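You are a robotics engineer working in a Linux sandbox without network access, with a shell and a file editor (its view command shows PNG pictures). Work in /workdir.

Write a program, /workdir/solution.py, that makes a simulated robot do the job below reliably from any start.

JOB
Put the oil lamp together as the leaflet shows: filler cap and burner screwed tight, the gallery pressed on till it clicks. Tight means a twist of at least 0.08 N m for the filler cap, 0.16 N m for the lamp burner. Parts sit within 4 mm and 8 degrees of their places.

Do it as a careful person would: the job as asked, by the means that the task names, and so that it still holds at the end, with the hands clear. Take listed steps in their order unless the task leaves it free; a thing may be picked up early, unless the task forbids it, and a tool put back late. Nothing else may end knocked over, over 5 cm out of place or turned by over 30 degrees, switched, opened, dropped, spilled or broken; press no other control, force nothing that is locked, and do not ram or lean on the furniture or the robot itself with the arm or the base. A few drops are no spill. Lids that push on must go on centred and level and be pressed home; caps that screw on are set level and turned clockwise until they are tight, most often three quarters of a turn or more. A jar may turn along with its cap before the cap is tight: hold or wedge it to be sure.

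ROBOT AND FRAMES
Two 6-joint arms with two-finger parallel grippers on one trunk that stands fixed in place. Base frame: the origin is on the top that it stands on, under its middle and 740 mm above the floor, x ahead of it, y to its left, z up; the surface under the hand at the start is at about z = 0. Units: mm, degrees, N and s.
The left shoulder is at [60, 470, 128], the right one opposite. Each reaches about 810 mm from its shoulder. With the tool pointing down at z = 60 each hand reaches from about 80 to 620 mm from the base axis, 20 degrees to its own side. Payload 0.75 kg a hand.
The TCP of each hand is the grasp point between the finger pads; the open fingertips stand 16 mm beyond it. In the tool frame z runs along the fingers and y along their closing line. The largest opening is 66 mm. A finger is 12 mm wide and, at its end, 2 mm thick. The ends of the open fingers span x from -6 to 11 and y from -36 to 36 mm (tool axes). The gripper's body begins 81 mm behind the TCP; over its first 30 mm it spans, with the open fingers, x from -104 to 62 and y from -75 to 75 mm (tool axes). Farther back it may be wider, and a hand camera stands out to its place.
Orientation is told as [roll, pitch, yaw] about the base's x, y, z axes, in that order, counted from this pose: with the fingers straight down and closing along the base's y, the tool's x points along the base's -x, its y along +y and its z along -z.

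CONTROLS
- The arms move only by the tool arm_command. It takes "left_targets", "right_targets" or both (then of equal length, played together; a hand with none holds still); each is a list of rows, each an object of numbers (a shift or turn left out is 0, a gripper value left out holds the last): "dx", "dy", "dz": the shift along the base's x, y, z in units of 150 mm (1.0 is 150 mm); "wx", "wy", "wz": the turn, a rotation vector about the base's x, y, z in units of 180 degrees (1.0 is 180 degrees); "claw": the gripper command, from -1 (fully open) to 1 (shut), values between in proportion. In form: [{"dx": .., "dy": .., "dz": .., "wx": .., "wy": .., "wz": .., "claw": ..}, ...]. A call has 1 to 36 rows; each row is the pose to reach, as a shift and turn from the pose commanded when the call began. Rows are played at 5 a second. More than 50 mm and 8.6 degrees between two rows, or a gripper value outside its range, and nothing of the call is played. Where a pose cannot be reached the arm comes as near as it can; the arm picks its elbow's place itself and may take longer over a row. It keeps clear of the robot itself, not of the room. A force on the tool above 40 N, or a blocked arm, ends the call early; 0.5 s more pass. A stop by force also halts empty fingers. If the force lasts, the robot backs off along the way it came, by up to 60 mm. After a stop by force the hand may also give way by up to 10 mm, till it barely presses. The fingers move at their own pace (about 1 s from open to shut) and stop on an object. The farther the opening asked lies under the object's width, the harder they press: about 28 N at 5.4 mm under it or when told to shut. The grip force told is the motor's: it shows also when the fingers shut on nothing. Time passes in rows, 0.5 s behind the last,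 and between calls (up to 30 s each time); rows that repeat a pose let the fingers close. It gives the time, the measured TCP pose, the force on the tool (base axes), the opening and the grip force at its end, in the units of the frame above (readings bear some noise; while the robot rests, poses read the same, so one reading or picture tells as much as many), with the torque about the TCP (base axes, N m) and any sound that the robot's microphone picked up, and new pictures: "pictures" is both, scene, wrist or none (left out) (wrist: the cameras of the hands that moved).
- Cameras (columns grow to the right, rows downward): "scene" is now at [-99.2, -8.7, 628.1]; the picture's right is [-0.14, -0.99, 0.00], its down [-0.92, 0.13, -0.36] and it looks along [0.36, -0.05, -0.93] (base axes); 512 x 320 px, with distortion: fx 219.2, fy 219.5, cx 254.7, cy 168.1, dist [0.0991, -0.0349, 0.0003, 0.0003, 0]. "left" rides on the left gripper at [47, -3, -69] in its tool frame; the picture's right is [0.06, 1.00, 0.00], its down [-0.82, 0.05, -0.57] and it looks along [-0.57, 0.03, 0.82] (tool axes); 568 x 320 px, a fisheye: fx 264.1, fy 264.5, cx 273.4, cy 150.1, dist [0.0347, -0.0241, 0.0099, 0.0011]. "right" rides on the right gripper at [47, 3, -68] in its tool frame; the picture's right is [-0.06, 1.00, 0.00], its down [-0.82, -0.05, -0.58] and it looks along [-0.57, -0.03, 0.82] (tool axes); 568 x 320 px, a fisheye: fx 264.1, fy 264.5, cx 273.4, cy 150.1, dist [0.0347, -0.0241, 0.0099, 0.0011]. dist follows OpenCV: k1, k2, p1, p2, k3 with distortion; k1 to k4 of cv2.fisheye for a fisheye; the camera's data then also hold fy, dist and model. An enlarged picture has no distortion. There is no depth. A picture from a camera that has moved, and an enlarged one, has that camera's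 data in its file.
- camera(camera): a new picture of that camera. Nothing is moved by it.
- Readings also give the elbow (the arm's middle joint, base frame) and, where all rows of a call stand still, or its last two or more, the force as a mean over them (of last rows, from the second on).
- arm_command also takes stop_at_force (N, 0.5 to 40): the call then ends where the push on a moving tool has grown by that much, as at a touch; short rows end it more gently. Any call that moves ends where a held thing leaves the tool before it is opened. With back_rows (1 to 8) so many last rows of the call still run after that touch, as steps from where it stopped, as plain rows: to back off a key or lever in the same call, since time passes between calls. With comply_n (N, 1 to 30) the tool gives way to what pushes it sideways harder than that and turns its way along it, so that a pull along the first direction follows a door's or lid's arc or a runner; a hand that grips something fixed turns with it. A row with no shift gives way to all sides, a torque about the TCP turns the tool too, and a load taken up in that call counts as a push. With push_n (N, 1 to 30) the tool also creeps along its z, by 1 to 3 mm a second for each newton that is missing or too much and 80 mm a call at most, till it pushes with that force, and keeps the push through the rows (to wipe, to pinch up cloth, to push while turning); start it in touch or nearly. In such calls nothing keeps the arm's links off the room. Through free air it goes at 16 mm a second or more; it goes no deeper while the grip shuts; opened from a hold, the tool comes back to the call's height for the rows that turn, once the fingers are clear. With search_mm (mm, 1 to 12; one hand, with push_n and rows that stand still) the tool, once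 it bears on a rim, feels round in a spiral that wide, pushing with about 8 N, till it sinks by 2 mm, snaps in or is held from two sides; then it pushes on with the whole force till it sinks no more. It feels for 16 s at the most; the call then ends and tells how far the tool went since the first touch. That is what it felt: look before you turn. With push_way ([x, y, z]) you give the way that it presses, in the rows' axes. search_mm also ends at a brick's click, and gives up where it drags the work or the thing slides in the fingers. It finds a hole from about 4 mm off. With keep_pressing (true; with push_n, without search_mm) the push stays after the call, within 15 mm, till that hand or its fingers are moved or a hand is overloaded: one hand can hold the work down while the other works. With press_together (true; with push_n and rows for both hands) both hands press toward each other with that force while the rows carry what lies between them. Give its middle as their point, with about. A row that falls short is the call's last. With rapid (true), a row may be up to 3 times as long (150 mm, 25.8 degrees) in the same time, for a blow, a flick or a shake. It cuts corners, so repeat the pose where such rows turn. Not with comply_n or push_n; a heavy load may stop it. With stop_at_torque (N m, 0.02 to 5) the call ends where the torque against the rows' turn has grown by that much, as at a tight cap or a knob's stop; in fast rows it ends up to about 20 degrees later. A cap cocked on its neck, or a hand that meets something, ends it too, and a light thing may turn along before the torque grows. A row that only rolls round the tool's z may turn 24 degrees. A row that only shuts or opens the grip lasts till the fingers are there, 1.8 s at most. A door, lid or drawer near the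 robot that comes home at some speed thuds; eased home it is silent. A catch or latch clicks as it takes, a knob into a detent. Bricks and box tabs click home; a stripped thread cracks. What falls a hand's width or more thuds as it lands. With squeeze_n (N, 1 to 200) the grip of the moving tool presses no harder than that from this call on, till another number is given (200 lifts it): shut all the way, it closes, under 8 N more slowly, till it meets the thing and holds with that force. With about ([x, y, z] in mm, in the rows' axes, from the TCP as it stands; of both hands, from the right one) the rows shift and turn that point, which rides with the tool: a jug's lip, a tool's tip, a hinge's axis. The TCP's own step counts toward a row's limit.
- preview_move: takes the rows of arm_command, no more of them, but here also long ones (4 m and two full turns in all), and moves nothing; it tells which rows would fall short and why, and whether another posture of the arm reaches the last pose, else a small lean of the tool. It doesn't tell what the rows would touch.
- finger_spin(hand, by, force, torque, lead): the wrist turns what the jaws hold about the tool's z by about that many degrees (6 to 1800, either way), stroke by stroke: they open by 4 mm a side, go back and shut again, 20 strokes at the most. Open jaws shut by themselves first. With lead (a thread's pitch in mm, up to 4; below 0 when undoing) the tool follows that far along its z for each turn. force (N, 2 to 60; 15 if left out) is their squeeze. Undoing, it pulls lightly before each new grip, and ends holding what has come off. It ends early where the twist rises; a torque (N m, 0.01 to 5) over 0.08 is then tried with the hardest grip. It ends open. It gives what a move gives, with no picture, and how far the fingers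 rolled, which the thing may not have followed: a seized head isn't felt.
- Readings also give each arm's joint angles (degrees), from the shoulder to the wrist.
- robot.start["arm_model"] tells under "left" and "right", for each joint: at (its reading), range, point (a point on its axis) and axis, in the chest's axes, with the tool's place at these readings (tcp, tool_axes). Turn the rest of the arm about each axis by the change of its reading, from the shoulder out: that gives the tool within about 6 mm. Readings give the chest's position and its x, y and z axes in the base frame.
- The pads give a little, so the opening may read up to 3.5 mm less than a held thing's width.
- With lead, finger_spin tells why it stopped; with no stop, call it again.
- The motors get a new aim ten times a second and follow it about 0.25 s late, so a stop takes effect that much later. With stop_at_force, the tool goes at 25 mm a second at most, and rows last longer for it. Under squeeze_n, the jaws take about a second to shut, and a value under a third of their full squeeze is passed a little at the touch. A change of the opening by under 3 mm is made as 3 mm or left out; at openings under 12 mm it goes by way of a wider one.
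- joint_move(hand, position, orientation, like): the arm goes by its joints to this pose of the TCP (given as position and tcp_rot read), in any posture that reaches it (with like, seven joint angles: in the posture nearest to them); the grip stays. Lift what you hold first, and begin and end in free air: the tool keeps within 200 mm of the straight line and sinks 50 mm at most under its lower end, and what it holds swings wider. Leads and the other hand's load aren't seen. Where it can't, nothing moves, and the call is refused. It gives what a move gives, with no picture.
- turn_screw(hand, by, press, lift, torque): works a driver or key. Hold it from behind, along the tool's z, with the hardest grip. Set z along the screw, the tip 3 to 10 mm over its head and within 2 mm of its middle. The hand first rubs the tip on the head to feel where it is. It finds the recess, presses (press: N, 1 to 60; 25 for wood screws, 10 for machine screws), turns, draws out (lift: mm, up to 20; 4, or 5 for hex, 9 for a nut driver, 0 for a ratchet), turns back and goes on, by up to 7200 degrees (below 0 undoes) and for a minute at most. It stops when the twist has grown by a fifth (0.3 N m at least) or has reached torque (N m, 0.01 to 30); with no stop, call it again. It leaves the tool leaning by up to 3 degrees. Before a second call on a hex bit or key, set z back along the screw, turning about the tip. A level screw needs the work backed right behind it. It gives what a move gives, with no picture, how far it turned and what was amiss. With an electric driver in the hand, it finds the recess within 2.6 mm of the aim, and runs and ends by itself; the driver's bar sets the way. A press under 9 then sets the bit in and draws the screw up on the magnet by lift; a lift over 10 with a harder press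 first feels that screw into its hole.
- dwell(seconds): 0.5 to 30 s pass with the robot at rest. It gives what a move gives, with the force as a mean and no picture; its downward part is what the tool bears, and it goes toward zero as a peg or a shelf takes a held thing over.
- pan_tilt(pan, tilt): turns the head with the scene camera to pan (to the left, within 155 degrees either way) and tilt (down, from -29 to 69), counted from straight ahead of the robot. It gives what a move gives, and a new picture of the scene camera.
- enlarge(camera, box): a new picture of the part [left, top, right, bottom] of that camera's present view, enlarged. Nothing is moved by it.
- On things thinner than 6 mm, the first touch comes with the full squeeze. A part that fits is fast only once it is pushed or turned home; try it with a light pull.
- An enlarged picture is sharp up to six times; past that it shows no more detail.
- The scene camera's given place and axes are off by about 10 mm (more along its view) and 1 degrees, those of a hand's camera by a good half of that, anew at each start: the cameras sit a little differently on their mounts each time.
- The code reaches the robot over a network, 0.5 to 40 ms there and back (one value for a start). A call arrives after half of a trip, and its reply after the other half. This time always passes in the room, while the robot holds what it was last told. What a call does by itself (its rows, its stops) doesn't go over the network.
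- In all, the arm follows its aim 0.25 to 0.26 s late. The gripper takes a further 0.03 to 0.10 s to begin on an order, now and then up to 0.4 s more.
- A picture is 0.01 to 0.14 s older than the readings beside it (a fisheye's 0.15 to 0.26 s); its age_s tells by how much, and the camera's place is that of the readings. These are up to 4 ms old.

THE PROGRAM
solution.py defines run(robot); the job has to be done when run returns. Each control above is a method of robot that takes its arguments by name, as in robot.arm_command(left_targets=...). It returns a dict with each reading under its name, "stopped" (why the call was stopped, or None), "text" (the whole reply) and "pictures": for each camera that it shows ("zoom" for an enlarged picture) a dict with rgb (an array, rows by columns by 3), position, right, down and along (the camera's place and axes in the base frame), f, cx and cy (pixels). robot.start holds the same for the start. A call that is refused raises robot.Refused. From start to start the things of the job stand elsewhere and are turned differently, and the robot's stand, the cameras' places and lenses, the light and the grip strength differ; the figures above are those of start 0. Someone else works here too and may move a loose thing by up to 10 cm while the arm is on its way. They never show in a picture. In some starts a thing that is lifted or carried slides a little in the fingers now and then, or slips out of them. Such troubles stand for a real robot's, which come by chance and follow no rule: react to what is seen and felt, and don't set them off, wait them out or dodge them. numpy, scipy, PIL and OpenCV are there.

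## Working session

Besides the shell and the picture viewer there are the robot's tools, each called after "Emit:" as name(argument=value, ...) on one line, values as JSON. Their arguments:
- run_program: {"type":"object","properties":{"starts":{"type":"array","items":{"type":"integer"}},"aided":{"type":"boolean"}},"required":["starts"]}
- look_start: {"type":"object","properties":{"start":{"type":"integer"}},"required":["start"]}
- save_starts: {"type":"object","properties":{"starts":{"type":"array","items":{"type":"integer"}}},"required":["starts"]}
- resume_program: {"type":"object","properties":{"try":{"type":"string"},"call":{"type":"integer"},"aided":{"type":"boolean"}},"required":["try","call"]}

Start 0 reads:
time: 0.0
left_position: [352.5, 38.9, 209.4]
left_tcp_rot: [0.7, 0.5, -0.1]
left_wrist_force: [1.1, -0.8, 1.2]
left_torque: [0.04, -0.02, -0.03]
left_opening: 66.0
left_finger_force: 0.0
left_joint angles: [55.8, 39.7, 0.0, 33.3, 0.1, 108.0, 55.7]
left_elbow: [193.1, 274.0, 320.9]
right_position: [278.7, -218.8, 326.8]
right_tcp_rot: [-0.5, 0.4, 0.1]
right_wrist_force: [-0.7, 1.5, 0.3]
right_torque: [0.03, -0.02, -0.03]
right_opening: 66.0
right_finger_force: 0.1
right_joint angles: [49.0, -1.6, 0.0, 72.7, 0.0, 109.5, 48.8]
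right_elbow: [94.1, -431.0, 429.9]
chest position: [0.1, 0.0, 128.2]
chest axes: [[1.0, 0.0, 0.0], [0.0, 1.0, 0.0], [0.0, 0.0, 1.0]]
head pan, tilt: [-8.2, 68.8]
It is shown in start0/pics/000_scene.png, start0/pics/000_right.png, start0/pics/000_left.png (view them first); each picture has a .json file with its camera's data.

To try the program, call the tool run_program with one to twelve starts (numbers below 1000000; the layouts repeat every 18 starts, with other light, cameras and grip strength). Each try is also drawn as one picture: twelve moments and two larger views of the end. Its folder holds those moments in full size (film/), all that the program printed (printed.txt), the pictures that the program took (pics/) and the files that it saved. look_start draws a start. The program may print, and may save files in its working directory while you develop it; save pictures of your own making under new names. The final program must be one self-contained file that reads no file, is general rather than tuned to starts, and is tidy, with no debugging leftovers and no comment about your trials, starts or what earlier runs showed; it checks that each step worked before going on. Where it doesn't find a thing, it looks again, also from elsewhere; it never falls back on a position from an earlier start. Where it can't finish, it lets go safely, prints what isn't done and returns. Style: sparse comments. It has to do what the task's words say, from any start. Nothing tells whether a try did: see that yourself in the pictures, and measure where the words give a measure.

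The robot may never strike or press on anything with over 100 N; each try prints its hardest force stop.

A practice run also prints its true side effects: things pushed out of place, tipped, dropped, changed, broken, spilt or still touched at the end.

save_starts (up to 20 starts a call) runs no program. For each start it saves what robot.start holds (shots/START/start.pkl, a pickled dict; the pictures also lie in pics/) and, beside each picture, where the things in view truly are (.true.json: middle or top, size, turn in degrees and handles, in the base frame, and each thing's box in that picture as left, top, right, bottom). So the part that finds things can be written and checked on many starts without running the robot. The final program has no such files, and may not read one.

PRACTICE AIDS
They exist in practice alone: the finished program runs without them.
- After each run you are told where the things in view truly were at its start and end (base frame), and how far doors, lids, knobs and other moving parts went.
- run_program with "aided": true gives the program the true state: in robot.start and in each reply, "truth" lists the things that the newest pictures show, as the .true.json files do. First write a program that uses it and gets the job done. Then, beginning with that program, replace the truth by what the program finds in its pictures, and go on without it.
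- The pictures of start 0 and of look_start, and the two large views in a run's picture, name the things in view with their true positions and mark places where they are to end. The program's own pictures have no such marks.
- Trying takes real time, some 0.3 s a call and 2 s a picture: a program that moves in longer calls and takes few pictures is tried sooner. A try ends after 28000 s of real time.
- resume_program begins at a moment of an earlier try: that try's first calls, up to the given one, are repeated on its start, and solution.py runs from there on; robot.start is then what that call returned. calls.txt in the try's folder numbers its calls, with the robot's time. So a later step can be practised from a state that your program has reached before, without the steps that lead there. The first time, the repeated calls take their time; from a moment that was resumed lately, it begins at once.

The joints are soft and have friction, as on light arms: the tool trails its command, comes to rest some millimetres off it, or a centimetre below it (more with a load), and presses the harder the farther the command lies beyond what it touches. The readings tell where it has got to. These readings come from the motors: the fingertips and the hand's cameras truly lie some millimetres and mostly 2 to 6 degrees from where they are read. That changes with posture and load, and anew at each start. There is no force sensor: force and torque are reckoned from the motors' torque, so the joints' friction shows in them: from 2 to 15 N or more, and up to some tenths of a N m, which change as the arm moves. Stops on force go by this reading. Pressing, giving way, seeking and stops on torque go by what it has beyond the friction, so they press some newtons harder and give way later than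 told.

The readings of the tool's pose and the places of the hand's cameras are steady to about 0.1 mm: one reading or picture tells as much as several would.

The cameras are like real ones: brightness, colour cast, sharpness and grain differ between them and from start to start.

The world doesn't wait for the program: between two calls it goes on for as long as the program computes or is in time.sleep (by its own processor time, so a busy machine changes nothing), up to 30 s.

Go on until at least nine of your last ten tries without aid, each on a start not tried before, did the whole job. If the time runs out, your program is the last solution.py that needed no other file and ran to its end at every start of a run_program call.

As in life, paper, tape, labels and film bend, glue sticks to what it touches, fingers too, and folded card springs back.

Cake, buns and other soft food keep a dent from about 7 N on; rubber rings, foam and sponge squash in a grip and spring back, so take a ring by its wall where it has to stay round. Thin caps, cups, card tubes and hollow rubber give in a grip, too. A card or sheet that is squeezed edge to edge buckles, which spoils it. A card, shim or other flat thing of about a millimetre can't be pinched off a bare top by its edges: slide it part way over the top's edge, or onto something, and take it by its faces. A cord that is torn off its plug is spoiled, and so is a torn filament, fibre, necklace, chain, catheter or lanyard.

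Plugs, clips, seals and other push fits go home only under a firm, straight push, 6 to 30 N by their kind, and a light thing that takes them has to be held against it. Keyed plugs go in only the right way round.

```bash
cd /workdir; ls -laR . | head -50; for f in start0/pics/*.json; do echo $f; cat $f; echo; done; nproc; free -g; python3 -c "import cv2, scipy, numpy; print(cv2.__version__, scipy.__version__, numpy.__version__)"; pip list 2>/dev/null
```

```text
.:
total 16
drwxr-xr-x  4 agent agent 4096 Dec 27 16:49 .
drwxr-xr-x 22 root  root  4096 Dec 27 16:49 ..
drwxr-xr-x  2 agent agent 4096 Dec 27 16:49 pics
drwxr-xr-x  3 agent agent 4096 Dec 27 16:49 start0

./pics:
total 8
drwxr-xr-x 2 agent agent 4096 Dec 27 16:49 .
drwxr-xr-x 4 agent agent 4096 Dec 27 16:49 ..

./start0:
total 12
drwxr-xr-x 3 agent agent 4096 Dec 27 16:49 .
drwxr-xr-x 4 agent agent 4096 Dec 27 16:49 ..
drwxr-xr-x 2 agent agent 4096 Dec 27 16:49 pics

./start0/pics:
total 748
drwxr-xr-x 2 agent agent   4096 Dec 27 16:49 .
drwxr-xr-x 3 agent agent   4096 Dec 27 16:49 ..
-rw-r--r-- 1 agent agent    269 Jan  1  1970 000_left.json
-rw-r--r-- 1 agent agent 248828 Jan  1  1970 000_left.png
-rw-r--r-- 1 agent agent    274 Jan  1  1970 000_right.json
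-rw-r--r-- 1 agent agent 222684 Jan  1  1970 000_right.png
-rw-r--r-- 1 agent agent    272 Jan  1  1970 000_scene.json
-rw-r--r-- 1 agent agent 266929 Jan  1  1970 000_scene.png
start0/pics/000_left.json
{"position": [305.9, 35.4, 279.1], "right": [-0.0572, 0.9983, 0.013], "down": [0.8226, 0.0397, 0.5672], "along": [0.5656, 0.0432, -0.8235], "f": 264.1, "cx": 273.4, "cy": 150.1, "fy": 264.5, "dist": [0.0347, -0.0241, 0.0099, 0.0011], "model": "fisheye", "age_s": 0.221}
start0/pics/000_right.json
{"position": [232.7, -215.0, 396.1], "right": [0.0592, 0.9982, -0.0088], "down": [0.8213, -0.0436, 0.5689], "along": [0.5676, -0.0409, -0.8223], "f": 264.1, "cx": 273.4, "cy": 150.1, "fy": 264.5, "dist": [0.0347, -0.0241, 0.0099, 0.0011], "model": "fisheye", "age_s": 0.173}
start0/pics/000_scene.json
{"position": [-99.2, -8.7, 628.1], "right": [-0.1426, -0.9898, 0.0], "down": [-0.9225, 0.1329, -0.3624], "along": [0.3587, -0.0517, -0.932], "f": 219.2, "cx": 254.7, "cy": 168.1, "fy": 219.5, "dist": [0.0991, -0.0349, 0.0003, 0.0003, 0], "model": "radial", "age_s": 0.018}
2
               total        used        free      shared  buff/cache   available
Mem:               3           0           3           0           0           3
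Swap:              0           0           0
4.12.0 1.16.1 2.3.5
```

View /workdir/start0/pics/000_scene.png

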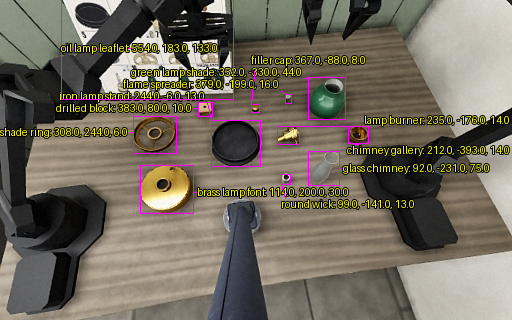

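View /workdir/start0/pics/000_right.png

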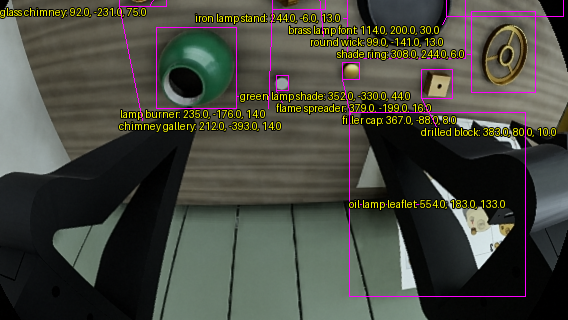

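View /workdir/start0/pics/000_left.png

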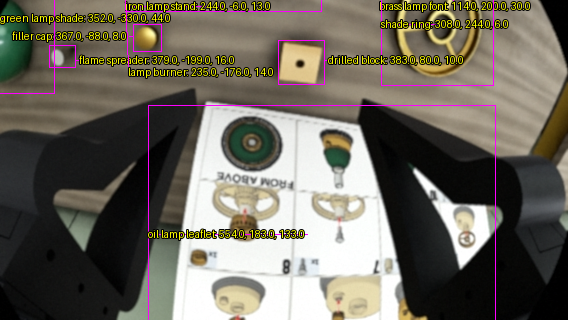

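Emit:
save_starts(starts=[0,1,2,3,4,5,6,7,8,9,10,11,12,13,14,15,16,17])

```text
shots/0: start.pkl, pics/000_scene.true.json, pics/000_right.true.json, pics/000_left.true.json
shots/1: start.pkl, pics/000_scene.true.json, pics/000_right.true.json, pics/000_left.true.json
shots/2: start.pkl, pics/000_scene.true.json, pics/000_right.true.json, pics/000_left.true.json
shots/3: start.pkl, pics/000_scene.true.json, pics/000_right.true.json, pics/000_left.true.json
shots/4: start.pkl, pics/000_scene.true.json, pics/000_right.true.json, pics/000_left.true.json
shots/5: start.pkl, pics/000_scene.true.json, pics/000_right.true.json, pics/000_left.true.json
shots/6: start.pkl, pics/000_scene.true.json, pics/000_right.true.json, pics/000_left.true.json
shots/7: start.pkl, pics/000_scene.true.json, pics/000_right.true.json, pics/000_left.true.json
shots/8: start.pkl, pics/000_scene.true.json, pics/000_right.true.json, pics/000_left.true.json
shots/9: start.pkl, pics/000_scene.true.json, pics/000_right.true.json, pics/000_left.true.json
shots/10: start.pkl, pics/000_scene.true.json, pics/000_right.true.json, pics/000_left.true.json
shots/11: start.pkl, pics/000_scene.true.json, pics/000_right.true.json, pics/000_left.true.json
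shots/12: start.pkl, pics/000_scene.true.json, pics/000_right.true.json, pics/000_left.true.json
shots/13: start.pkl, pics/000_scene.true.json, pics/000_right.true.json, pics/000_left.true.json
shots/14: start.pkl, pics/000_scene.true.json, pics/000_right.true.json, pics/000_left.true.json
shots/15: start.pkl, pics/000_scene.true.json, pics/000_right.true.json, pics/000_left.true.json
shots/16: start.pkl, pics/000_scene.true.json, pics/000_right.true.json, pics/000_left.true.json
shots/17: start.pkl, pics/000_scene.true.json, pics/000_right.true.json, pics/000_left.true.json
```

Emit:
look_start(start=1)

```text
time: 0.0
left_position: [310.6, 169.4, 253.3]
left_tcp_rot: [0.5, 0.5, -0.2]
left_wrist_force: [0.3, -0.4, -0.6]
left_torque: [0.02, -0.02, 0.0]
left_opening: 65.9
left_finger_force: 0.1
left_joint angles: [50.1, 7.1, 0.0, 76.3, 0.1, 97.4, 49.9]
left_elbow: [121.9, 395.9, 418.0]
right_position: [336.8, -110.2, 211.6]
right_tcp_rot: [-0.6, 0.4, 0.0]
right_wrist_force: [-0.6, 0.5, -0.5]
right_torque: [0.02, -0.04, -0.01]
right_opening: 65.9
right_finger_force: 0.1
right_joint angles: [52.4, 19.7, 0.0, 66.4, 0.0, 94.7, 52.4]
right_elbow: [156.0, -345.1, 389.9]
chest position: [0.2, 0.1, 128.0]
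chest axes: [[1.0, 0.0, 0.0], [0.0, 1.0, 0.0], [0.0, 0.0, 1.0]]
head pan, tilt: [3.9, 71.7]
pictures: runs/002_start1/pics/000_scene.png, runs/002_start1/pics/000_right.png, runs/002_start1/pics/000_left.png
```

```bash
cd /workdir; ls shots/0 shots/0/pics; cat shots/0/pics/000_scene.true.json; python3 -c "
import pickle
d=pickle.load(open('shots/0/start.pkl','rb'))
for k,v in d.items():
    if k=='pictures': print({a:{x:(y if x!='rgb' else y.shape) for x,y in b.items()} for a,b in v.items()})
    else: print(k,':',v)
"
```

```text
shots/0:
pics
start.pkl

shots/0/pics:
000_left.json
000_left.png
000_left.true.json
000_right.json
000_right.png
000_right.true.json
000_scene.json
000_scene.png
000_scene.true.json
{"time_s": 0.0, "things": [{"name": "iron lamp stand", "centre": [244.0, -6.0, 13.0], "size": [160.0, 160.0, 26.0], "yaw": -98.0, "tilt": 0, "foot_top_z": [0.0, 26.0], "box": [211, 120, 260, 166]}, {"name": "brass lamp font", "centre": [114.0, 200.0, 30.0], "size": [132.0, 132.0, 60.0], "yaw": -25.0, "tilt": 0, "foot_top_z": [0.0, 60.0], "box": [140, 165, 193, 213]}, {"name": "shade ring", "centre": [308.0, 244.0, 6.0], "size": [126.0, 126.0, 12.0], "yaw": -100.0, "tilt": 0, "foot_top_z": [0.0, 12.0], "box": [133, 116, 176, 153]}, {"name": "round wick", "centre": [99.0, -141.0, 13.0], "size": [22.0, 21.0, 26.0], "yaw": -26.0, "tilt": 0, "foot_top_z": [0.0, 26.0], "box": [281, 174, 290, 184]}, {"name": "flame spreader", "centre": [379.0, -199.0, 16.0], "size": [19.0, 19.0, 32.0], "yaw": 174.0, "tilt": 0, "foot_top_z": [0.0, 33.0], "box": [285, 94, 291, 103]}, {"name": "glass chimney", "centre": [92.0, -231.0, 75.0], "size": [50.0, 48.0, 150.0], "yaw": -21.0, "tilt": 0, "foot_top_z": [0.0, 150.0], "box": [308, 151, 339, 185]}, {"name": "green lamp shade", "centre":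 [352.0, -330.0, 44.0], "size": [117.0, 117.0, 88.0], "yaw": 121.0, "tilt": 0, "foot_top_z": [0.0, 88.0], "box": [308, 77, 345, 119]}, {"name": "filler cap", "centre": [367.0, -88.0, 8.0], "size": [25.0, 25.0, 15.0], "yaw": 21.0, "tilt": 0, "foot_top_z": [0.0, 15.0], "box": [251, 104, 259, 112]}, {"name": "lamp burner", "centre": [235.0, -176.0, 14.0], "size": [44.0, 58.0, 68.0], "yaw": 160.0, "tilt": 109, "foot_top_z": [-28.0, 56.0], "box": [277, 126, 299, 144]}, {"name": "chimney gallery", "centre": [212.0, -393.0, 14.0], "size": [52.0, 52.0, 28.0], "yaw": -97.0, "tilt": 0, "foot_top_z": [0.0, 28.0], "box": [348, 126, 368, 143]}, {"name": "drilled block", "centre": [383.0, 80.0, 10.0], "size": [40.0, 40.0, 20.0], "yaw": -90.0, "tilt": 0, "foot_top_z": [0.0, 20.0], "box": [198, 102, 212, 116]}, {"name": "oil lamp leaflet", "centre": [554.0, 183.0, 133.0], "size": [420.0, 193.0, 265.0], "yaw": -94.0, "tilt": 0, "foot_top_z": [0.0, 265.0], "box": [61, -5, 233, 99]}]}stopped : None
text : time: 0.0
left_position: [352.5, 38.9, 209.4]
left_tcp_rot: [0.7, 0.5, -0.1]
left_wrist_force: [1.1, -0.8, 1.2]
left_torque: [0.04, -0.02, -0.03]
left_opening: 66.0
left_finger_force: 0.0
left_joint angles: [55.8, 39.7, 0.0, 33.3, 0.1, 108.0, 55.7]
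left_elbow: [193.1, 274.0, 320.9]
right_position: [278.7, -218.8, 326.8]
right_tcp_rot: [-0.5, 0.4, 0.1]
right_wrist_force: [-0.7, 1.5, 0.3]
right_torque: [0.03, -0.02, -0.03]
right_opening: 66.0
right_finger_force: 0.1
right_joint angles: [49.0, -1.6, 0.0, 72.7, 0.0, 109.5, 48.8]
right_elbow: [94.1, -431.0, 429.9]
chest position: [0.1, 0.0, 128.2]
chest axes: [[1.0, 0.0, 0.0], [0.0, 1.0, 0.0], [0.0, 0.0, 1.0]]
head pan, tilt: [-8.2, 68.8]
time : 0.0
left_position : [352.5, 38.9, 209.4]
left_tcp_rot : [0.7, 0.5, -0.1]
left_wrist_force : [1.1, -0.8, 1.2]
left_torque : [0.04, -0.02, -0.03]
left_opening : 66.0
left_finger_force : 0.0
left_joint angles : [55.8, 39.7, 0.0, 33.3, 0.1, 108.0, 55.7]
left_elbow : [193.1, 274.0, 320.9]
right_position : [278.7, -218.8, 326.8]
right_tcp_rot : [-0.5, 0.4, 0.1]
right_wrist_force : [-0.7, 1.5, 0.3]
right_torque : [0.03, -0.02, -0.03]
right_opening : 66.0
right_finger_force : 0.1
right_joint angles : [49.0, -1.6, 0.0, 72.7, 0.0, 109.5, 48.8]
right_elbow : [94.1, -431.0, 429.9]
chest position : [0.1, 0.0, 128.2]
chest axes : [[1.0, 0.0, 0.0], [0.0, 1.0, 0.0], [0.0, 0.0, 1.0]]
head pan, tilt : [-8.2, 68.8]
{'scene': {'position': array([-99.2,  -8.7, 628.1]), 'right': array([-0.1426, -0.9898,  0.    ]), 'down': array([-0.9225,  0.1329, -0.3624]), 'along': array([ 0.3587, -0.0517, -0.932 ]), 'f': 219.2, 'cx': 254.7, 'cy': 168.1, 'fy': 219.5, 'dist': array([ 0.0991, -0.0349,  0.0003,  0.0003,  0.    ]), 'model': 'radial', 'age_s': 0.018, 'rgb': (320, 512, 3)}, 'right': {'position': array([ 232.7, -215. ,  396.1]), 'right': array([ 0.0592,  0.9982, -0.0088]), 'down': array([ 0.8213, -0.0436,  0.5689]), 'along': array([ 0.5676, -0.0409, -0.8223]), 'f': 264.1, 'cx': 273.4, 'cy': 150.1, 'fy': 264.5, 'dist': array([ 0.0347, -0.0241,  0.0099,  0.0011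]), 'model': 'fisheye', 'age_s': 0.173, 'rgb': (320, 568, 3)}, 'left': {'position': array([305.9,  35.4, 279.1]), 'right': array([-0.0572,  0.9983,  0.013 ]), 'down': array([0.8226, 0.0397, 0.5672]), 'along': array([ 0.5656,  0.0432, -0.8235]), 'f': 264.1, 'cx': 273.4, 'cy': 150.1, 'fy': 264.5, 'dist': array([ 0.0347, -0.0241,  0.0099,  0.0011]), 'model': 'fisheye', 'age_s': 0.221, 'rgb': (320, 568, 3)}}
arm_model : {'left': {'at': [55.84, 39.66, 0.0, 33.26, 0.05, 107.99, 55.71], 'range': [[-175.0, 175.0], [-104.0, 70.0], [0.0, 0.0], [2.0, 178.0], [-175.0, 175.0], [-105.0, 126.0], [-175.0, 175.0]], 'point': [[60.0, 470.0, -48.0], [60.0, 470.0, 0.0], [60.0, 470.0, 0.0], [193.3, 273.6, 193.0], [300.6, 115.5, 251.7], [354.3, 36.4, 281.1], [353.3, 37.7, 176.4]], 'axis': [[0.0, 0.0, -1.0], [0.8274, 0.5616, 0.0], [0.0, 0.0, 0.0], [0.8274, 0.5616, 0.0], [-0.5368, 0.7909, -0.2937], [0.8276, 0.5613, -0.0009], [0.0097, -0.0127, 0.9999]], 'slides': [False, False, False, False, False, False, False], 'tcp': [352.4, 38.9, 81.4], 'tool_axes': [[-1.0, 0.0016, 0.0089], [0.0017, 0.9999, 0.0127], [-0.0089, 0.0127, -0.9999]]}, 'right': {'at': [48.97, -1.56, 0.0, 72.66, 0.02, 109.53, 48.84], 'range': [[-175.0, 175.0], [-104.0, 70.0], [0.0, 0.0], [2.0, 178.0], [-175.0, 175.0], [-105.0, 126.0], [-175.0, 175.0]], 'point': [[60.0, -470.0, -48.0], [60.0, -470.0, 0.0], [60.0, -470.0, 0.0], [93.7, -431.2, 301.5], [218.0, -288.5, 366.3], [280.1, -217.1, 398.7], [279.3, -218.0, 293.9]], 'axis': [[0.0, 0.0, 1.0], [-0.7543, 0.6565, 0.0], [0.0, 0.0, 0.0], [-0.7543, 0.6565, 0.0], [0.6211, 0.7137, 0.3238], [-0.7544, 0.6564, 0.0004], [-0.0076, -0.0081, -0.9999]], 'slides': [False, False, False, False, False, False, False], 'tcp': [278.6, -218.8, 198.9], 'tool_axes': [[-1.0, -0.0016, 0.0068], [-0.0016, 1.0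, -0.0081], [-0.0068, -0.0081, -0.9999]]}}
```

View /workdir/runs/002_start1/pics/000_scene.png

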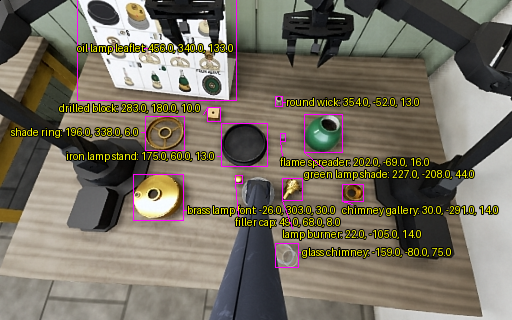

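```bash
cd /workdir; cat > tab.py <<'E'
import json,pickle
names=["iron lamp stand","brass lamp font","shade ring","round wick","flame spreader","glass chimney","green lamp shade","filler cap","lamp burner","chimney gallery","drilled block","oil lamp leaflet"]
print('   '+' '.join('%-15s'%n[-14:] for n in names))
for s in range(18):
    T={}
    for c in ['left','right','scene']:
        for t in json.load(open(f'shots/{s}/pics/000_{c}.true.json'))['things']: T[t['name']]=t
    print('%2d '%s+' '.join(('%4d,%4d,%4d '%(T[n]['centre'][0],T[n]['centre'][1],T[n]['yaw']) if n in T else '      --       ') for n in names), [k for k in T if k not in names])
for n in names:
    S=set()
    for s in range(18):
        for t in json.load(open(f'shots/{s}/pics/000_scene.true.json'))['things']:
            if t['name']==n: S.add((tuple(t['size']),t['tilt'],t['centre'][2]))
    print(n,S)
E
python3 tab.py
python3 -c "
import pickle,numpy as np
from PIL import Image
ims=[pickle.load(open(f'shots/{s}/start.pkl','rb'))['pictures']['scene']['rgb'] for s in range(12)]
Image.fromarray(np.vstack([np.hstack(ims[i*3:i*3+3]) for i in range(4)])).save('pics/m1.png')
for s in range(18):
    d=pickle.load(open(f'shots/{s}/start.pkl','rb')); print(s,d['pictures']['scene']['position'],d['head pan, tilt'],d['left_position'],d['right_position'],d['chest position'], d['pictures']['scene']['f'],d['pictures']['left']['f'])
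"
```

```text
   ron lamp stand  rass lamp font  shade ring      round wick      flame spreader  glass chimney   een lamp shade  filler cap      lamp burner     himney gallery  drilled block   l lamp leaflet 
 0  244,  -6, -98   114, 200, -25   308, 244,-100    99,-141, -26   379,-199, 174    92,-231, -21   352,-330, 121   367, -88,  21   235,-176, 160   212,-393, -97   383,  80, -90   554, 183, -94  []
 1  175,  60, -88   -26, 303,  95   196, 338, -83   354, -52, -55   202, -69,  84  -159, -80,  72   227,-208,  96    49,  68,-126    22,-105,-152    30,-291,-161   283, 180, -90   456, 340, -92  []
 2  166,  43, -88    68, 289,  86   238, 289, -92  -133,  53, -58    25, 124, -21   328,  20,-177   275,-266, 145   150, -97,  52   323, -67, 148    38,-137,-170   283, 180, -90   460, 273, -90  []
 3  234,  68, -10   185, 272, 152   384, 269, -98   462, -13, 112   380, 152,-176   531, -45,-143   485,-220, 176   279, -64, 146   296,-360, -66   350,-182,  56   433, 130, -90   593, 242, -90  []
 4  315,  -9,  -2   190, 286, -93   390, 345,-162   518, -97,-116   437,  70,  85   185, -99,   0   445,-316, 104   464, -74,  97   292,-366, -66    62,-187, 177   433, 130, -90   611, 270, -90  []
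 5  316, -46, -89   209, 153, -19   406, 272, -10   441, -75, -97   421, 104,  43   218,-294,  44   490,-294,  20   463,  26,  37   140,-124, -91   566,-143,-123   483,  80, -90   641, 299, -89  []
 6  363,  50, -90   140, 133,-160   466, 326,-101   490,  31, 174   568,  39,  11   268,-129,-107   482,-237,-154   404, -92,  34   206, -40,  17   315,-284, 172   483, 180, -90   652, 328, -90  []
 7  368,  53, -91   156, 111,  78   394, 367, 173   251,-141,  10   308, 174, -96   486, -80,  97   412,-274, -15   316, -79,  13   176,-105, -83   528,  22,  38   483, 180, -90   662, 320, -90  []
 8  282,  84,-104   229, 334, -58   413, 348, -94   274,-322,-137   300,-112, -65   422, -28,  95   514,-144,  80   446,  33,-125   392,-114,  56   169,-150, -39   433, 180, -90   599, 248, -89  []
 9  456,  51, -98   299, 259, -83   466, 321, -11   225,-222,-151   312, 113, 122   422,-143,   9   452,-273, 106   215,  70, 150   338, -82,  50   290,  10, 142   483, 180, -90   662, 320, -90  []
10  313,   0, -90   102, 207, 179   270, 253,  12   172,  66,  39   430, -63, 136   512, -79, 130   358,-221,  89   188,  -2,  23   131,-242,-101   139, -81,  13   433, 130, -90   583, 286, -88  []
11  374, -63, -89   301, 133, -86   460, 227, -81   462,-214,  17   188, -85,-172   579, -85,   8   402,-330,  62   233,  22,-135    73,-149, -72   233,-227, 165   483,  80, -90   656, 194, -93  []
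12  339, -66, -87   252, 219,  79   428, 209, -83   170,-211,-173   127,   2, -82   388,-389, -26   603,-218, 160   349,-281,-102   508, -53,  73   211,-295, 140   483,  80, -90   659, 172, -91  []
13  363,  50, -90   150, 267,-130   365, 310,-102   261, -88, -75   496,  84,-161   433, -99, -22   190,-243, 121   328, 201,  93   582, -30,  38   406,-260, -47   483, 180, -90   662, 320, -90  []
14  326,   1, -87   206, 294,-104   409, 306, -95   221,-114,  26   589, -72,  17   476, -33,-139   375,-239, -44   164,  66, 124   123,-142, -73   103,-238, 153   433, 130, -90   610, 263, -88  []
15  175,   4, -79   145, 247, -91   308, 262, -91   342,  54, 119   245,-170, -65   453,  28, -69   344,-288,  65   -22, -92,  74   143,-246,-142   409,-106, 102   333, 130, -90   501, 321, -91  []
16  176, -17,-167    55, 244, -60   246, 265,-103   302, -65, -76   368,-153,-103   450, -96, -28   261,-297, -54   -80,-142, -90    20,-118,-120   110,-273,  79   333,  80, -90   485, 253, -90  []
17  259, 116, -93   186, 299, 107   364, 352, -91    65, 143, 134   524,  71,-133   419, 109, -30   403,-163,  -1   142,-140,-166   230, -59,  65   181,-224,  50   383, 230, -90   545, 374, -89  []
iron lamp stand {((160.0, 160.0, 26.0), 0, 13.0)}
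brass lamp font {((132.0, 132.0, 60.0), 0, 30.0)}
shade ring {((126.0, 126.0, 12.0), 0, 6.0)}
round wick {((22.0, 21.0, 26.0), 0, 13.0)}
flame spreader {((19.0, 19.0, 32.0), 0, 16.0)}
glass chimney {((50.0, 48.0, 150.0), 0, 75.0)}
green lamp shade {((117.0, 117.0, 88.0), 0, 44.0)}
filler cap {((25.0, 25.0, 15.0), 0, 8.0)}
lamp burner {((44.0, 58.0, 68.0), 0, 34.0), ((44.0, 58.0, 68.0), 109, 14.0)}
chimney gallery {((52.0, 52.0, 28.0), 0, 14.0)}
drilled block {((40.0, 40.0, 20.0), 0, 10.0)}
oil lamp leaflet {((420.0, 193.0, 265.0), 0, 133.0)}
0 [-99.2  -8.7 628.1] [-8.2, 68.8] [352.5, 38.9, 209.4] [278.7, -218.8, 326.8] [0.1, 0.0, 128.2] 219.2 264.1
1 [-103.4    3.8  625. ] [3.9, 71.7] [310.6, 169.4, 253.3] [336.8, -110.2, 211.6] [0.2, 0.1, 128.0] 197.0 264.1
2 [-99.6   1.7 627.5] [1.6, 69.4] [291.3, 201.8, 282.5] [332.1, -122.8, 211.2] [0.2, -0.1, 128.0] 253.0 264.1
3 [-73.8   5.1 652. ] [3.4, 50.4] [316.4, 160.4, 268.3] [376.1, -181.2, 212.7] [0.0, 0.0, 128.0] 206.6 264.1
4 [-84.6  -6.5 639.9] [-4.9, 58.9] [345.9, 76.8, 211.0] [289.7, -204.3, 300.3] [-0.0, 0.0, 128.0] 259.6 264.1
5 [-82.9  -1.6 641.4] [-1.2, 57.8] [331.7, 124.8, 246.5] [362.7, -208.1, 212.8] [0.1, -0.1, 128.2] 263.2 264.1
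6 [-82.4 -12.1 642.8] [-8.8, 56.7] [381.8, 171.9, 210.8] [342.4, -88.5, 210.3] [-0.1, 0.1, 128.2] 244.3 264.1
7 [-83.    1.7 641.3] [1.2, 57.8] [307.5, 176.2, 286.6] [346.6, -73.1, 210.5] [-0.0, 0.1, 128.0] 261.2 264.1
8 [-83.4  15.8 642.4] [11.7, 57.0] [303.6, 183.3, 257.8] [342.8, -86.7, 210.4] [0.1, 0.2, 128.2] 194.6 264.1
9 [-77.9  16.5 648.7] [11.4, 52.6] [306.2, 178.8, 264.8] [281.2, -71.8, 273.0] [-0.2, -0.1, 128.0] 204.0 264.1
10 [-87.3 -12.4 638.1] [-9.7, 60.3] [333.6, 120.9, 265.0] [342.6, -240.5, 256.5] [0.2, 0.2, 128.0] 238.9 264.1
11 [-85.1 -19.1 636.5] [-14.3, 59.1] [352.5, 40.2, 209.5] [371.5, -314.0, 236.4] [-0.0, 0.1, 128.1] 267.2 264.1
12 [-78.   -8.  647.1] [-5.6, 53.7] [345.4, 80.6, 210.5] [325.4, -140.9, 212.2] [-0.0, 0.0, 127.8] 254.3 264.1
13 [-80.6  -1.7 643.8] [-1.2, 56.0] [326.2, 138.7, 250.7] [383.0, -167.4, 210.9] [0.1, 0.0, 128.0] 212.7 264.1
14 [-83.1  13.5 642.4] [10.0, 57.1] [341.3, 95.6, 256.1] [301.7, -186.1, 272.8] [-0.2, 0.1, 128.0] 244.6 264.1
15 [-84.3 -17.4 641.9] [-12.9, 57.4] [349.1, 63.2, 210.7] [303.4, -287.9, 302.8] [0.2, -0.2, 128.0] 206.7 264.1
16 [-92.2   3.9 633. ] [3.3, 64.5] [353.6, 26.2, 210.5] [351.1, -271.6, 213.8] [-0.1, 0.1, 128.0] 264.2 264.1
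17 [-85.9  30.7 644.7] [22.5, 55.4] [320.5, 268.8, 246.1] [349.0, -61.3, 210.2] [-0.1, -0.0, 128.0] 196.5 264.1
```

View /workdir/pics/m1.png

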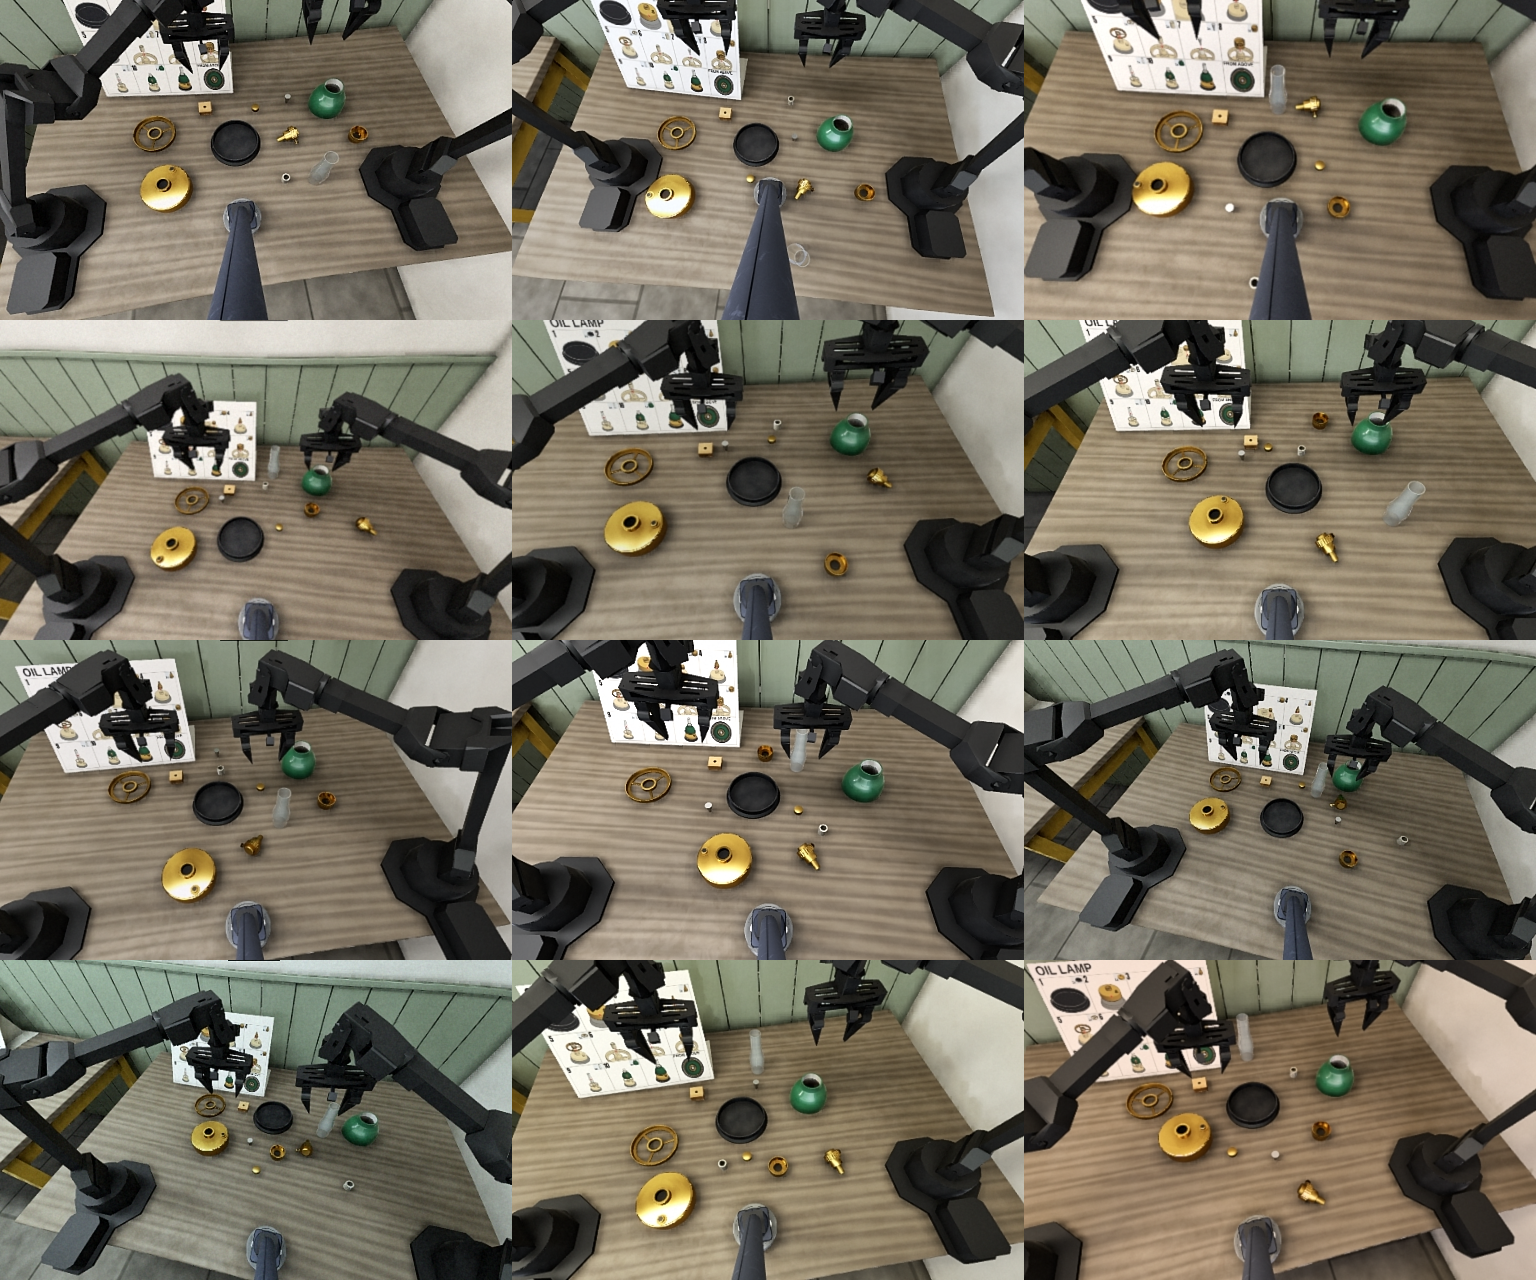

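```bash
cd /workdir; cat > solution.py <<'E'
import numpy as np, os, sys, json
def run(robot):
    print(os.getcwd(), sys.path, os.listdir('.'), os.path.exists('/workdir/tab.py'))
    print([a for a in dir(robot) if not a.startswith('_')])
    s=robot.start
    n=8
    L=np.array([200,450,300])-s['left_position']; R=np.array([250,-450,300])-s['right_position']
    n=12
    r=robot.arm_command(left_targets=[dict(dx=L[0]*i/n/150,dy=L[1]*i/n/150,dz=L[2]*i/n/150) for i in range(1,n+1)],right_targets=[dict(dx=R[0]*i/n/150,dy=R[1]*i/n/150,dz=R[2]*i/n/150) for i in range(1,n+1)])
    print(r['text'])
    r=robot.pan_tilt(pan=17,tilt=38)
    print(r['text'])
    for t in r['truth']:
        print(t)
    T={t['name']:t for t in r['truth']}
    b=T['oil lamp leaflet']['box']
    z=robot.enlarge(camera='scene',box=b)
    print(z['text'], {k:(v if k!='rgb' else v.shape) for k,v in z['pictures']['zoom'].items()})
    mx=(b[0]+b[2])//2; my=(b[1]+b[3])//2
    for bb in ([b[0],b[1],mx+5,my+5],[mx-5,b[1],b[2],my+5],[b[0],my-5,mx+5,b[3]],[mx-5,my-5,b[2],b[3]]):
        robot.enlarge(camera='scene',box=bb)
    r=robot.pan_tilt(pan=0,tilt=60)
    for t in r['truth']:
        if 'leaflet' in t['name']: continue
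        b=t['box']; cx=(b[0]+b[2])//2; cy=(b[1]+b[3])//2; w=max(b[2]-b[0],b[3]-b[1],30)//2+5
        z=robot.enlarge(camera='scene',box=[cx-w,cy-w,cx+w,cy+w])
        print(t['name'],z['pictures']['zoom']['rgb'].shape)
E
```

```text
(no output)
```

Emit:
run_program(starts=[0], aided=true)

```text
start 0: the program crashed; ended at 4 s after 2 calls; force stops 0; side effects: none; picture: runs/003_start0/film.png
truly, at the start (base frame, mm): iron lamp stand middle [244.0, -6.0, 13.0], turned -98.0 degrees; brass lamp font middle [114.0, 200.0, 30.0], turned -25.0 degrees; shade ring middle [308.0, 244.0, 6.0], turned -100.0 degrees; round wick middle [99.0, -141.0, 13.0], turned -26.0 degrees; flame spreader middle [379.0, -199.0, 16.0], turned 174.0 degrees; glass chimney middle [92.0, -231.0, 75.0], turned -21.0 degrees; green lamp shade middle [352.0, -330.0, 44.0], turned 121.0 degrees; filler cap middle [367.0, -88.0, 8.0], turned 21.0 degrees; lamp burner middle [235.0, -176.0, 14.0], turned 160.0 degrees; chimney gallery middle [212.0, -393.0, 14.0], turned -97.0 degrees; drilled block middle [383.0, 80.0, 10.0], turned -90.0 degrees; oil lamp leaflet middle [554.0, 183.0, 133.0], turned -94.0 degrees
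truly, at the end (base frame, mm): iron lamp stand middle [244.0, -6.0, 13.0], turned -98.0 degrees; brass lamp font middle [114.0, 200.0, 30.0], turned -25.0 degrees; shade ring middle [308.0, 244.0, 6.0], turned -100.0 degrees; round wick middle [99.0, -141.0, 13.0], turned -26.0 degrees; flame spreader middle [379.0, -199.0, 16.0], turned 174.0 degrees; glass chimney middle [92.0, -231.0, 75.0], turned -21.0 degrees; green lamp shade middle [352.0, -330.0, 44.0], turned 121.0 degrees; filler cap middle [367.0, -88.0, 8.0], turned 21.0 degrees; lamp burner middle [235.0, -176.0, 14.0], turned 160.0 degrees; chimney gallery middle [212.0, -393.0, 14.0], turned -97.0 degrees
]]
head pan, tilt: [-8.2, 68.8]
time: 4.3
left_position: [202.8, 450.2, 310.8]
left_tcp_rot: [-0.3, 0.3, 0.0]
left_wrist_force: [4.3, -1.6, 3.5]
left_torque: [0.0, -0.27, 0.05]
left_opening: 66.0
left_finger_force: 0.1
left_joint angles: [7.6, -37.4, 0.0, 106.3, 0.3, 111.4, 7.6]
left_elbow: [-73.9, 488.0, 403.0]
right_position: [251.7, -449.8, 302.1]
right_tcp_rot: [0.3, 0.6, 0.0]
right_wrist_force: [4.1, 1.4, 3.4]
right_torque: [-0.02, -0.11, -0.06]
right_opening: 66.0
right_finger_force: 0.1
right_joint angles: [5.6, -29.0, 0.0, 103.1, 0.4, 106.6, 5.7]
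right_elbow: [-33.0, -478.8, 419.0]
chest position: [0.1, 0.0, 128.2]
chest axes: [[1.0, 0.0, 0.0], [0.0, 1.0, 0.0], [0.0, 0.0, 1.0]]
head pan, tilt: [16.9, 38.1]
{'name': 'iron lamp stand', 'centre': [244.0, -6.0, 13.0], 'size': [160.0, 160.0, 26.0], 'yaw': -98.0, 'tilt': 0, 'foot_top_z': [0.0, 26.0]}
{'name': 'brass lamp font', 'centre': [114.0, 200.0, 30.0], 'size': [132.0, 132.0, 60.0], 'yaw': -25.0, 'tilt': 0, 'foot_top_z': [0.0, 60.0]}
{'name': 'shade ring', 'centre': [308.0, 244.0, 6.0], 'size': [126.0, 126.0, 12.0], 'yaw': -100.0, 'tilt': 0, 'foot_top_z': [0.0, 12.0]}
{'name': 'round wick', 'centre': [99.0, -141.0, 13.0], 'size': [22.0, 21.0, 26.0], 'yaw': -26.0, 'tilt': 0, 'foot_top_z': [0.0, 26.0]}
{'name': 'flame spreader', 'centre': [379.0, -199.0, 16.0], 'size': [19.0, 19.0, 32.0], 'yaw': 174.0, 'tilt': 0, 'foot_top_z': [0.0, 33.0]}
{'name': 'glass chimney', 'centre': [92.0, -231.0, 75.0], 'size': [50.0, 48.0, 150.0], 'yaw': -21.0, 'tilt': 0, 'foot_top_z': [0.0, 150.0]}
{'name': 'green lamp shade', 'centre': [352.0, -330.0, 44.0], 'size': [117.0, 117.0, 88.0], 'yaw': 121.0, 'tilt': 0, 'foot_top_z': [0.0, 88.0]}
{'name': 'filler cap', 'centre': [367.0, -88.0, 8.0], 'size': [25.0, 25.0, 15.0], 'yaw': 21.0, 'tilt': 0, 'foot_top_z': [0.0, 15.0]}
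{'name': 'lamp burner', 'centre': [235.0, -176.0, 14.0], 'size': [44.0, 58.0, 68.0], 'yaw': 160.0, 'tilt': 109, 'foot_top_z': [-28.0, 56.0]}
{'name': 'chimney gallery', 'centre': [212.0, -393.0, 14.0], 'size': [52.0, 52.0, 28.0], 'yaw': -97.0, 'tilt': 0, 'foot_top_z': [0.0, 28.0]}
Traceback (most recent call last):
  File "solution.py", line 16, in run
    b=T['oil lamp leaflet']['box']
      ~^^^^^^^^^^^^^^^^^^^^
KeyError: 'oil lamp leaflet'
```

```bash
cd /workdir; ls runs/003_start0 runs/003_start0/pics; head -c 900 runs/003_start0/printed.txt; cat runs/003_start0/calls.txt | cut -c1-200
```

```text
runs/003_start0:
calls.txt
film
film.png
pics
printed.txt
solution.py

runs/003_start0/pics:
000_left.json
000_left.png
000_right.json
000_right.png
000_scene.json
000_scene.png
002_scene.json
002_scene.png
['Refused', 'start']
time: 3.0
left_position: [203.4, 448.5, 310.8]
left_tcp_rot: [-0.3, 0.1, -0.3]
left_wrist_force: [4.3, -2.1, 5.1]
left_torque: [-0.02, -0.22, 0.07]
left_opening: 66.0
left_finger_force: 0.0
left_joint angles: [8.2, -37.4, 0.0, 106.2, 0.3, 111.2, 7.9]
left_elbow: [-73.0, 489.1, 403.1]
right_position: [252.1, -449.0, 302.4]
right_tcp_rot: [0.3, 0.5, 0.2]
right_wrist_force: [5.1, 0.9, 4.6]
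right_torque: [-0.01,1 3.0 s arm_command
2 4.3 s pan_tilt
```

View /workdir/runs/003_start0/film.png

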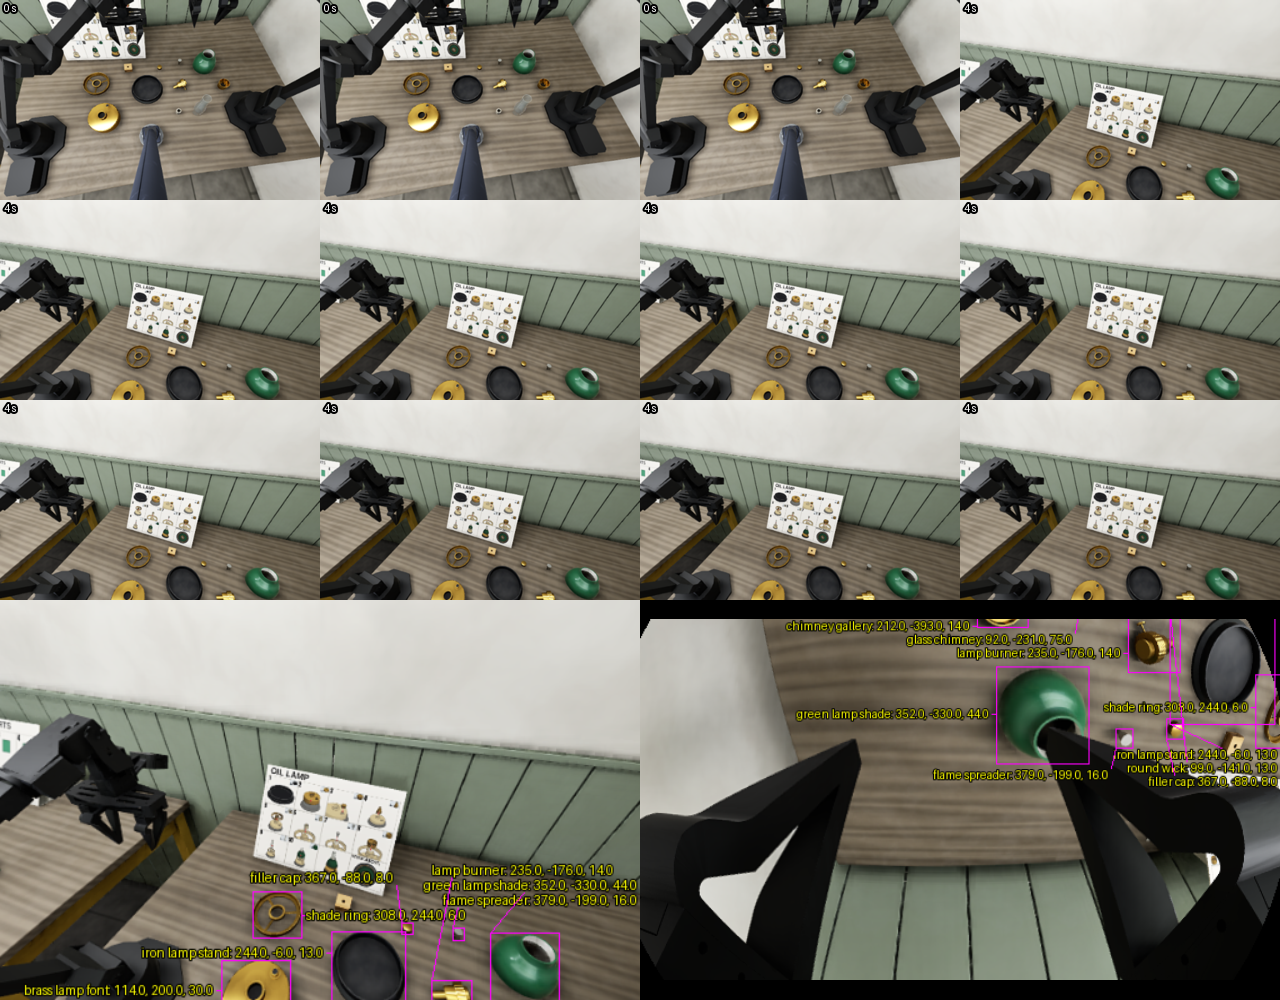

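```bash
cd /workdir; cat > solution.py <<'E'
import numpy as np, os, sys, json, cv2
def proj(c,P):
    R=np.array([c['right'],c['down'],c['along']]); q=R@(np.array(P)-c['position'])
    x,y=q[:2]/q[2]; r2=x*x+y*y; k=c['dist']; s=1+k[0]*r2+k[1]*r2*r2
    return c['cx']+c['f']*x*s, c['cy']+c['fy']*y*s
def run(robot):
    s=robot.start
    L=np.array([200,450,300])-s['left_position']; R=np.array([250,-450,300])-s['right_position']
    n=12
    r=robot.arm_command(left_targets=[dict(dx=L[0]*i/n/150,dy=L[1]*i/n/150,dz=L[2]*i/n/150) for i in range(1,n+1)],right_targets=[dict(dx=R[0]*i/n/150,dy=R[1]*i/n/150,dz=R[2]*i/n/150) for i in range(1,n+1)])
    r=robot.pan_tilt(pan=17,tilt=38)
    b=[198,128,330,240]
    z=robot.enlarge(camera='scene',box=b)
    print(z['text'], {k:(v if k!='rgb' else v.shape) for k,v in z['pictures']['zoom'].items()})
    mx=(b[0]+b[2])//2; my=(b[1]+b[3])//2
    for bb in ([b[0],b[1],mx+5,my+5],[mx-5,b[1],b[2],my+5],[b[0],my-15,mx+5,b[3]-10],[mx-5,my-5,b[2],b[3]]):
        robot.enlarge(camera='scene',box=bb)
    r=robot.pan_tilt(pan=0,tilt=60)
    for t in r['truth']:
        cx,cy=proj(r['pictures']['scene'],t['centre']); w=max(t['size'])*0.22+6
        z=robot.enlarge(camera='scene',box=[cx-w,cy-w,cx+w,cy+w])
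        print(t['name'],z['pictures']['zoom']['rgb'].shape, z['time'] if 'time' in z else None)
E
```

```text
(no output)
```

Emit:
run_program(starts=[0], aided=true)

```text
start 0: the program ran to its end; ended at 6 s after 18 calls; force stops 0; side effects: none; picture: runs/004_start0/film.png
truly, at the start (base frame, mm): iron lamp stand middle [244.0, -6.0, 13.0], turned -98.0 degrees; brass lamp font middle [114.0, 200.0, 30.0], turned -25.0 degrees; shade ring middle [308.0, 244.0, 6.0], turned -100.0 degrees; round wick middle [99.0, -141.0, 13.0], turned -26.0 degrees; flame spreader middle [379.0, -199.0, 16.0], turned 174.0 degrees; glass chimney middle [92.0, -231.0, 75.0], turned -21.0 degrees; green lamp shade middle [352.0, -330.0, 44.0], turned 121.0 degrees; filler cap middle [367.0, -88.0, 8.0], turned 21.0 degrees; lamp burner middle [235.0, -176.0, 14.0], turned 160.0 degrees; chimney gallery middle [212.0, -393.0, 14.0], turned -97.0 degrees; drilled block middle [383.0, 80.0, 10.0], turned -90.0 degrees; oil lamp leaflet middle [554.0, 183.0, 133.0], turned -94.0 degrees
truly, at the end (base frame, mm): iron lamp stand middle [244.0, -6.0, 13.0], turned -98.0 degrees; brass lamp font middle [114.0, 200.0, 30.0], turned -25.0 degrees; shade ring middle [308.0, 244.0, 6.0], turned -100.0 degrees; round wick middle [99.0, -141.0, 13.0], turned -26.0 degrees; flame spreader middle [379.0, -199.0, 16.0], turned 174.0 degrees; glass chimney middle [92.0, -231.0, 75.0], turned -21.0 degrees; green lamp shade middle [352.0, -330.0, 44.0], turned 121.0 degrees; filler cap middle [367.0, -88.0, 8.0], turned 21.0 degrees; lamp burner middle [235.0, -176.0, 14.0], turned 160.0 degrees; chimney gallery middle [212.0, -393.0, 14.0], turned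 -97.0 degrees
2.88 times; it has an f, cx and cy of its own {'position': array([-66.1,  28.8, 672.1]), 'right': array([ 0.2929, -0.9561,  0.    ]), 'down': array([-0.5882, -0.1802, -0.7884]), 'along': array([ 0.7538,  0.231 , -0.6152]), 'f': 632.2, 'cx': 229.7, 'cy': 114.9, 'age_s': 0.031, 'rgb': (320, 512, 3)}
iron lamp stand (320, 512, 3) None
brass lamp font (320, 512, 3) None
shade ring (320, 512, 3) None
round wick (320, 512, 3) None
flame spreader (320, 512, 3) None
glass chimney (320, 512, 3) None
green lamp shade (320, 512, 3) None
filler cap (320, 512, 3) None
lamp burner (320, 512, 3) None
chimney gallery (320, 512, 3) None
```

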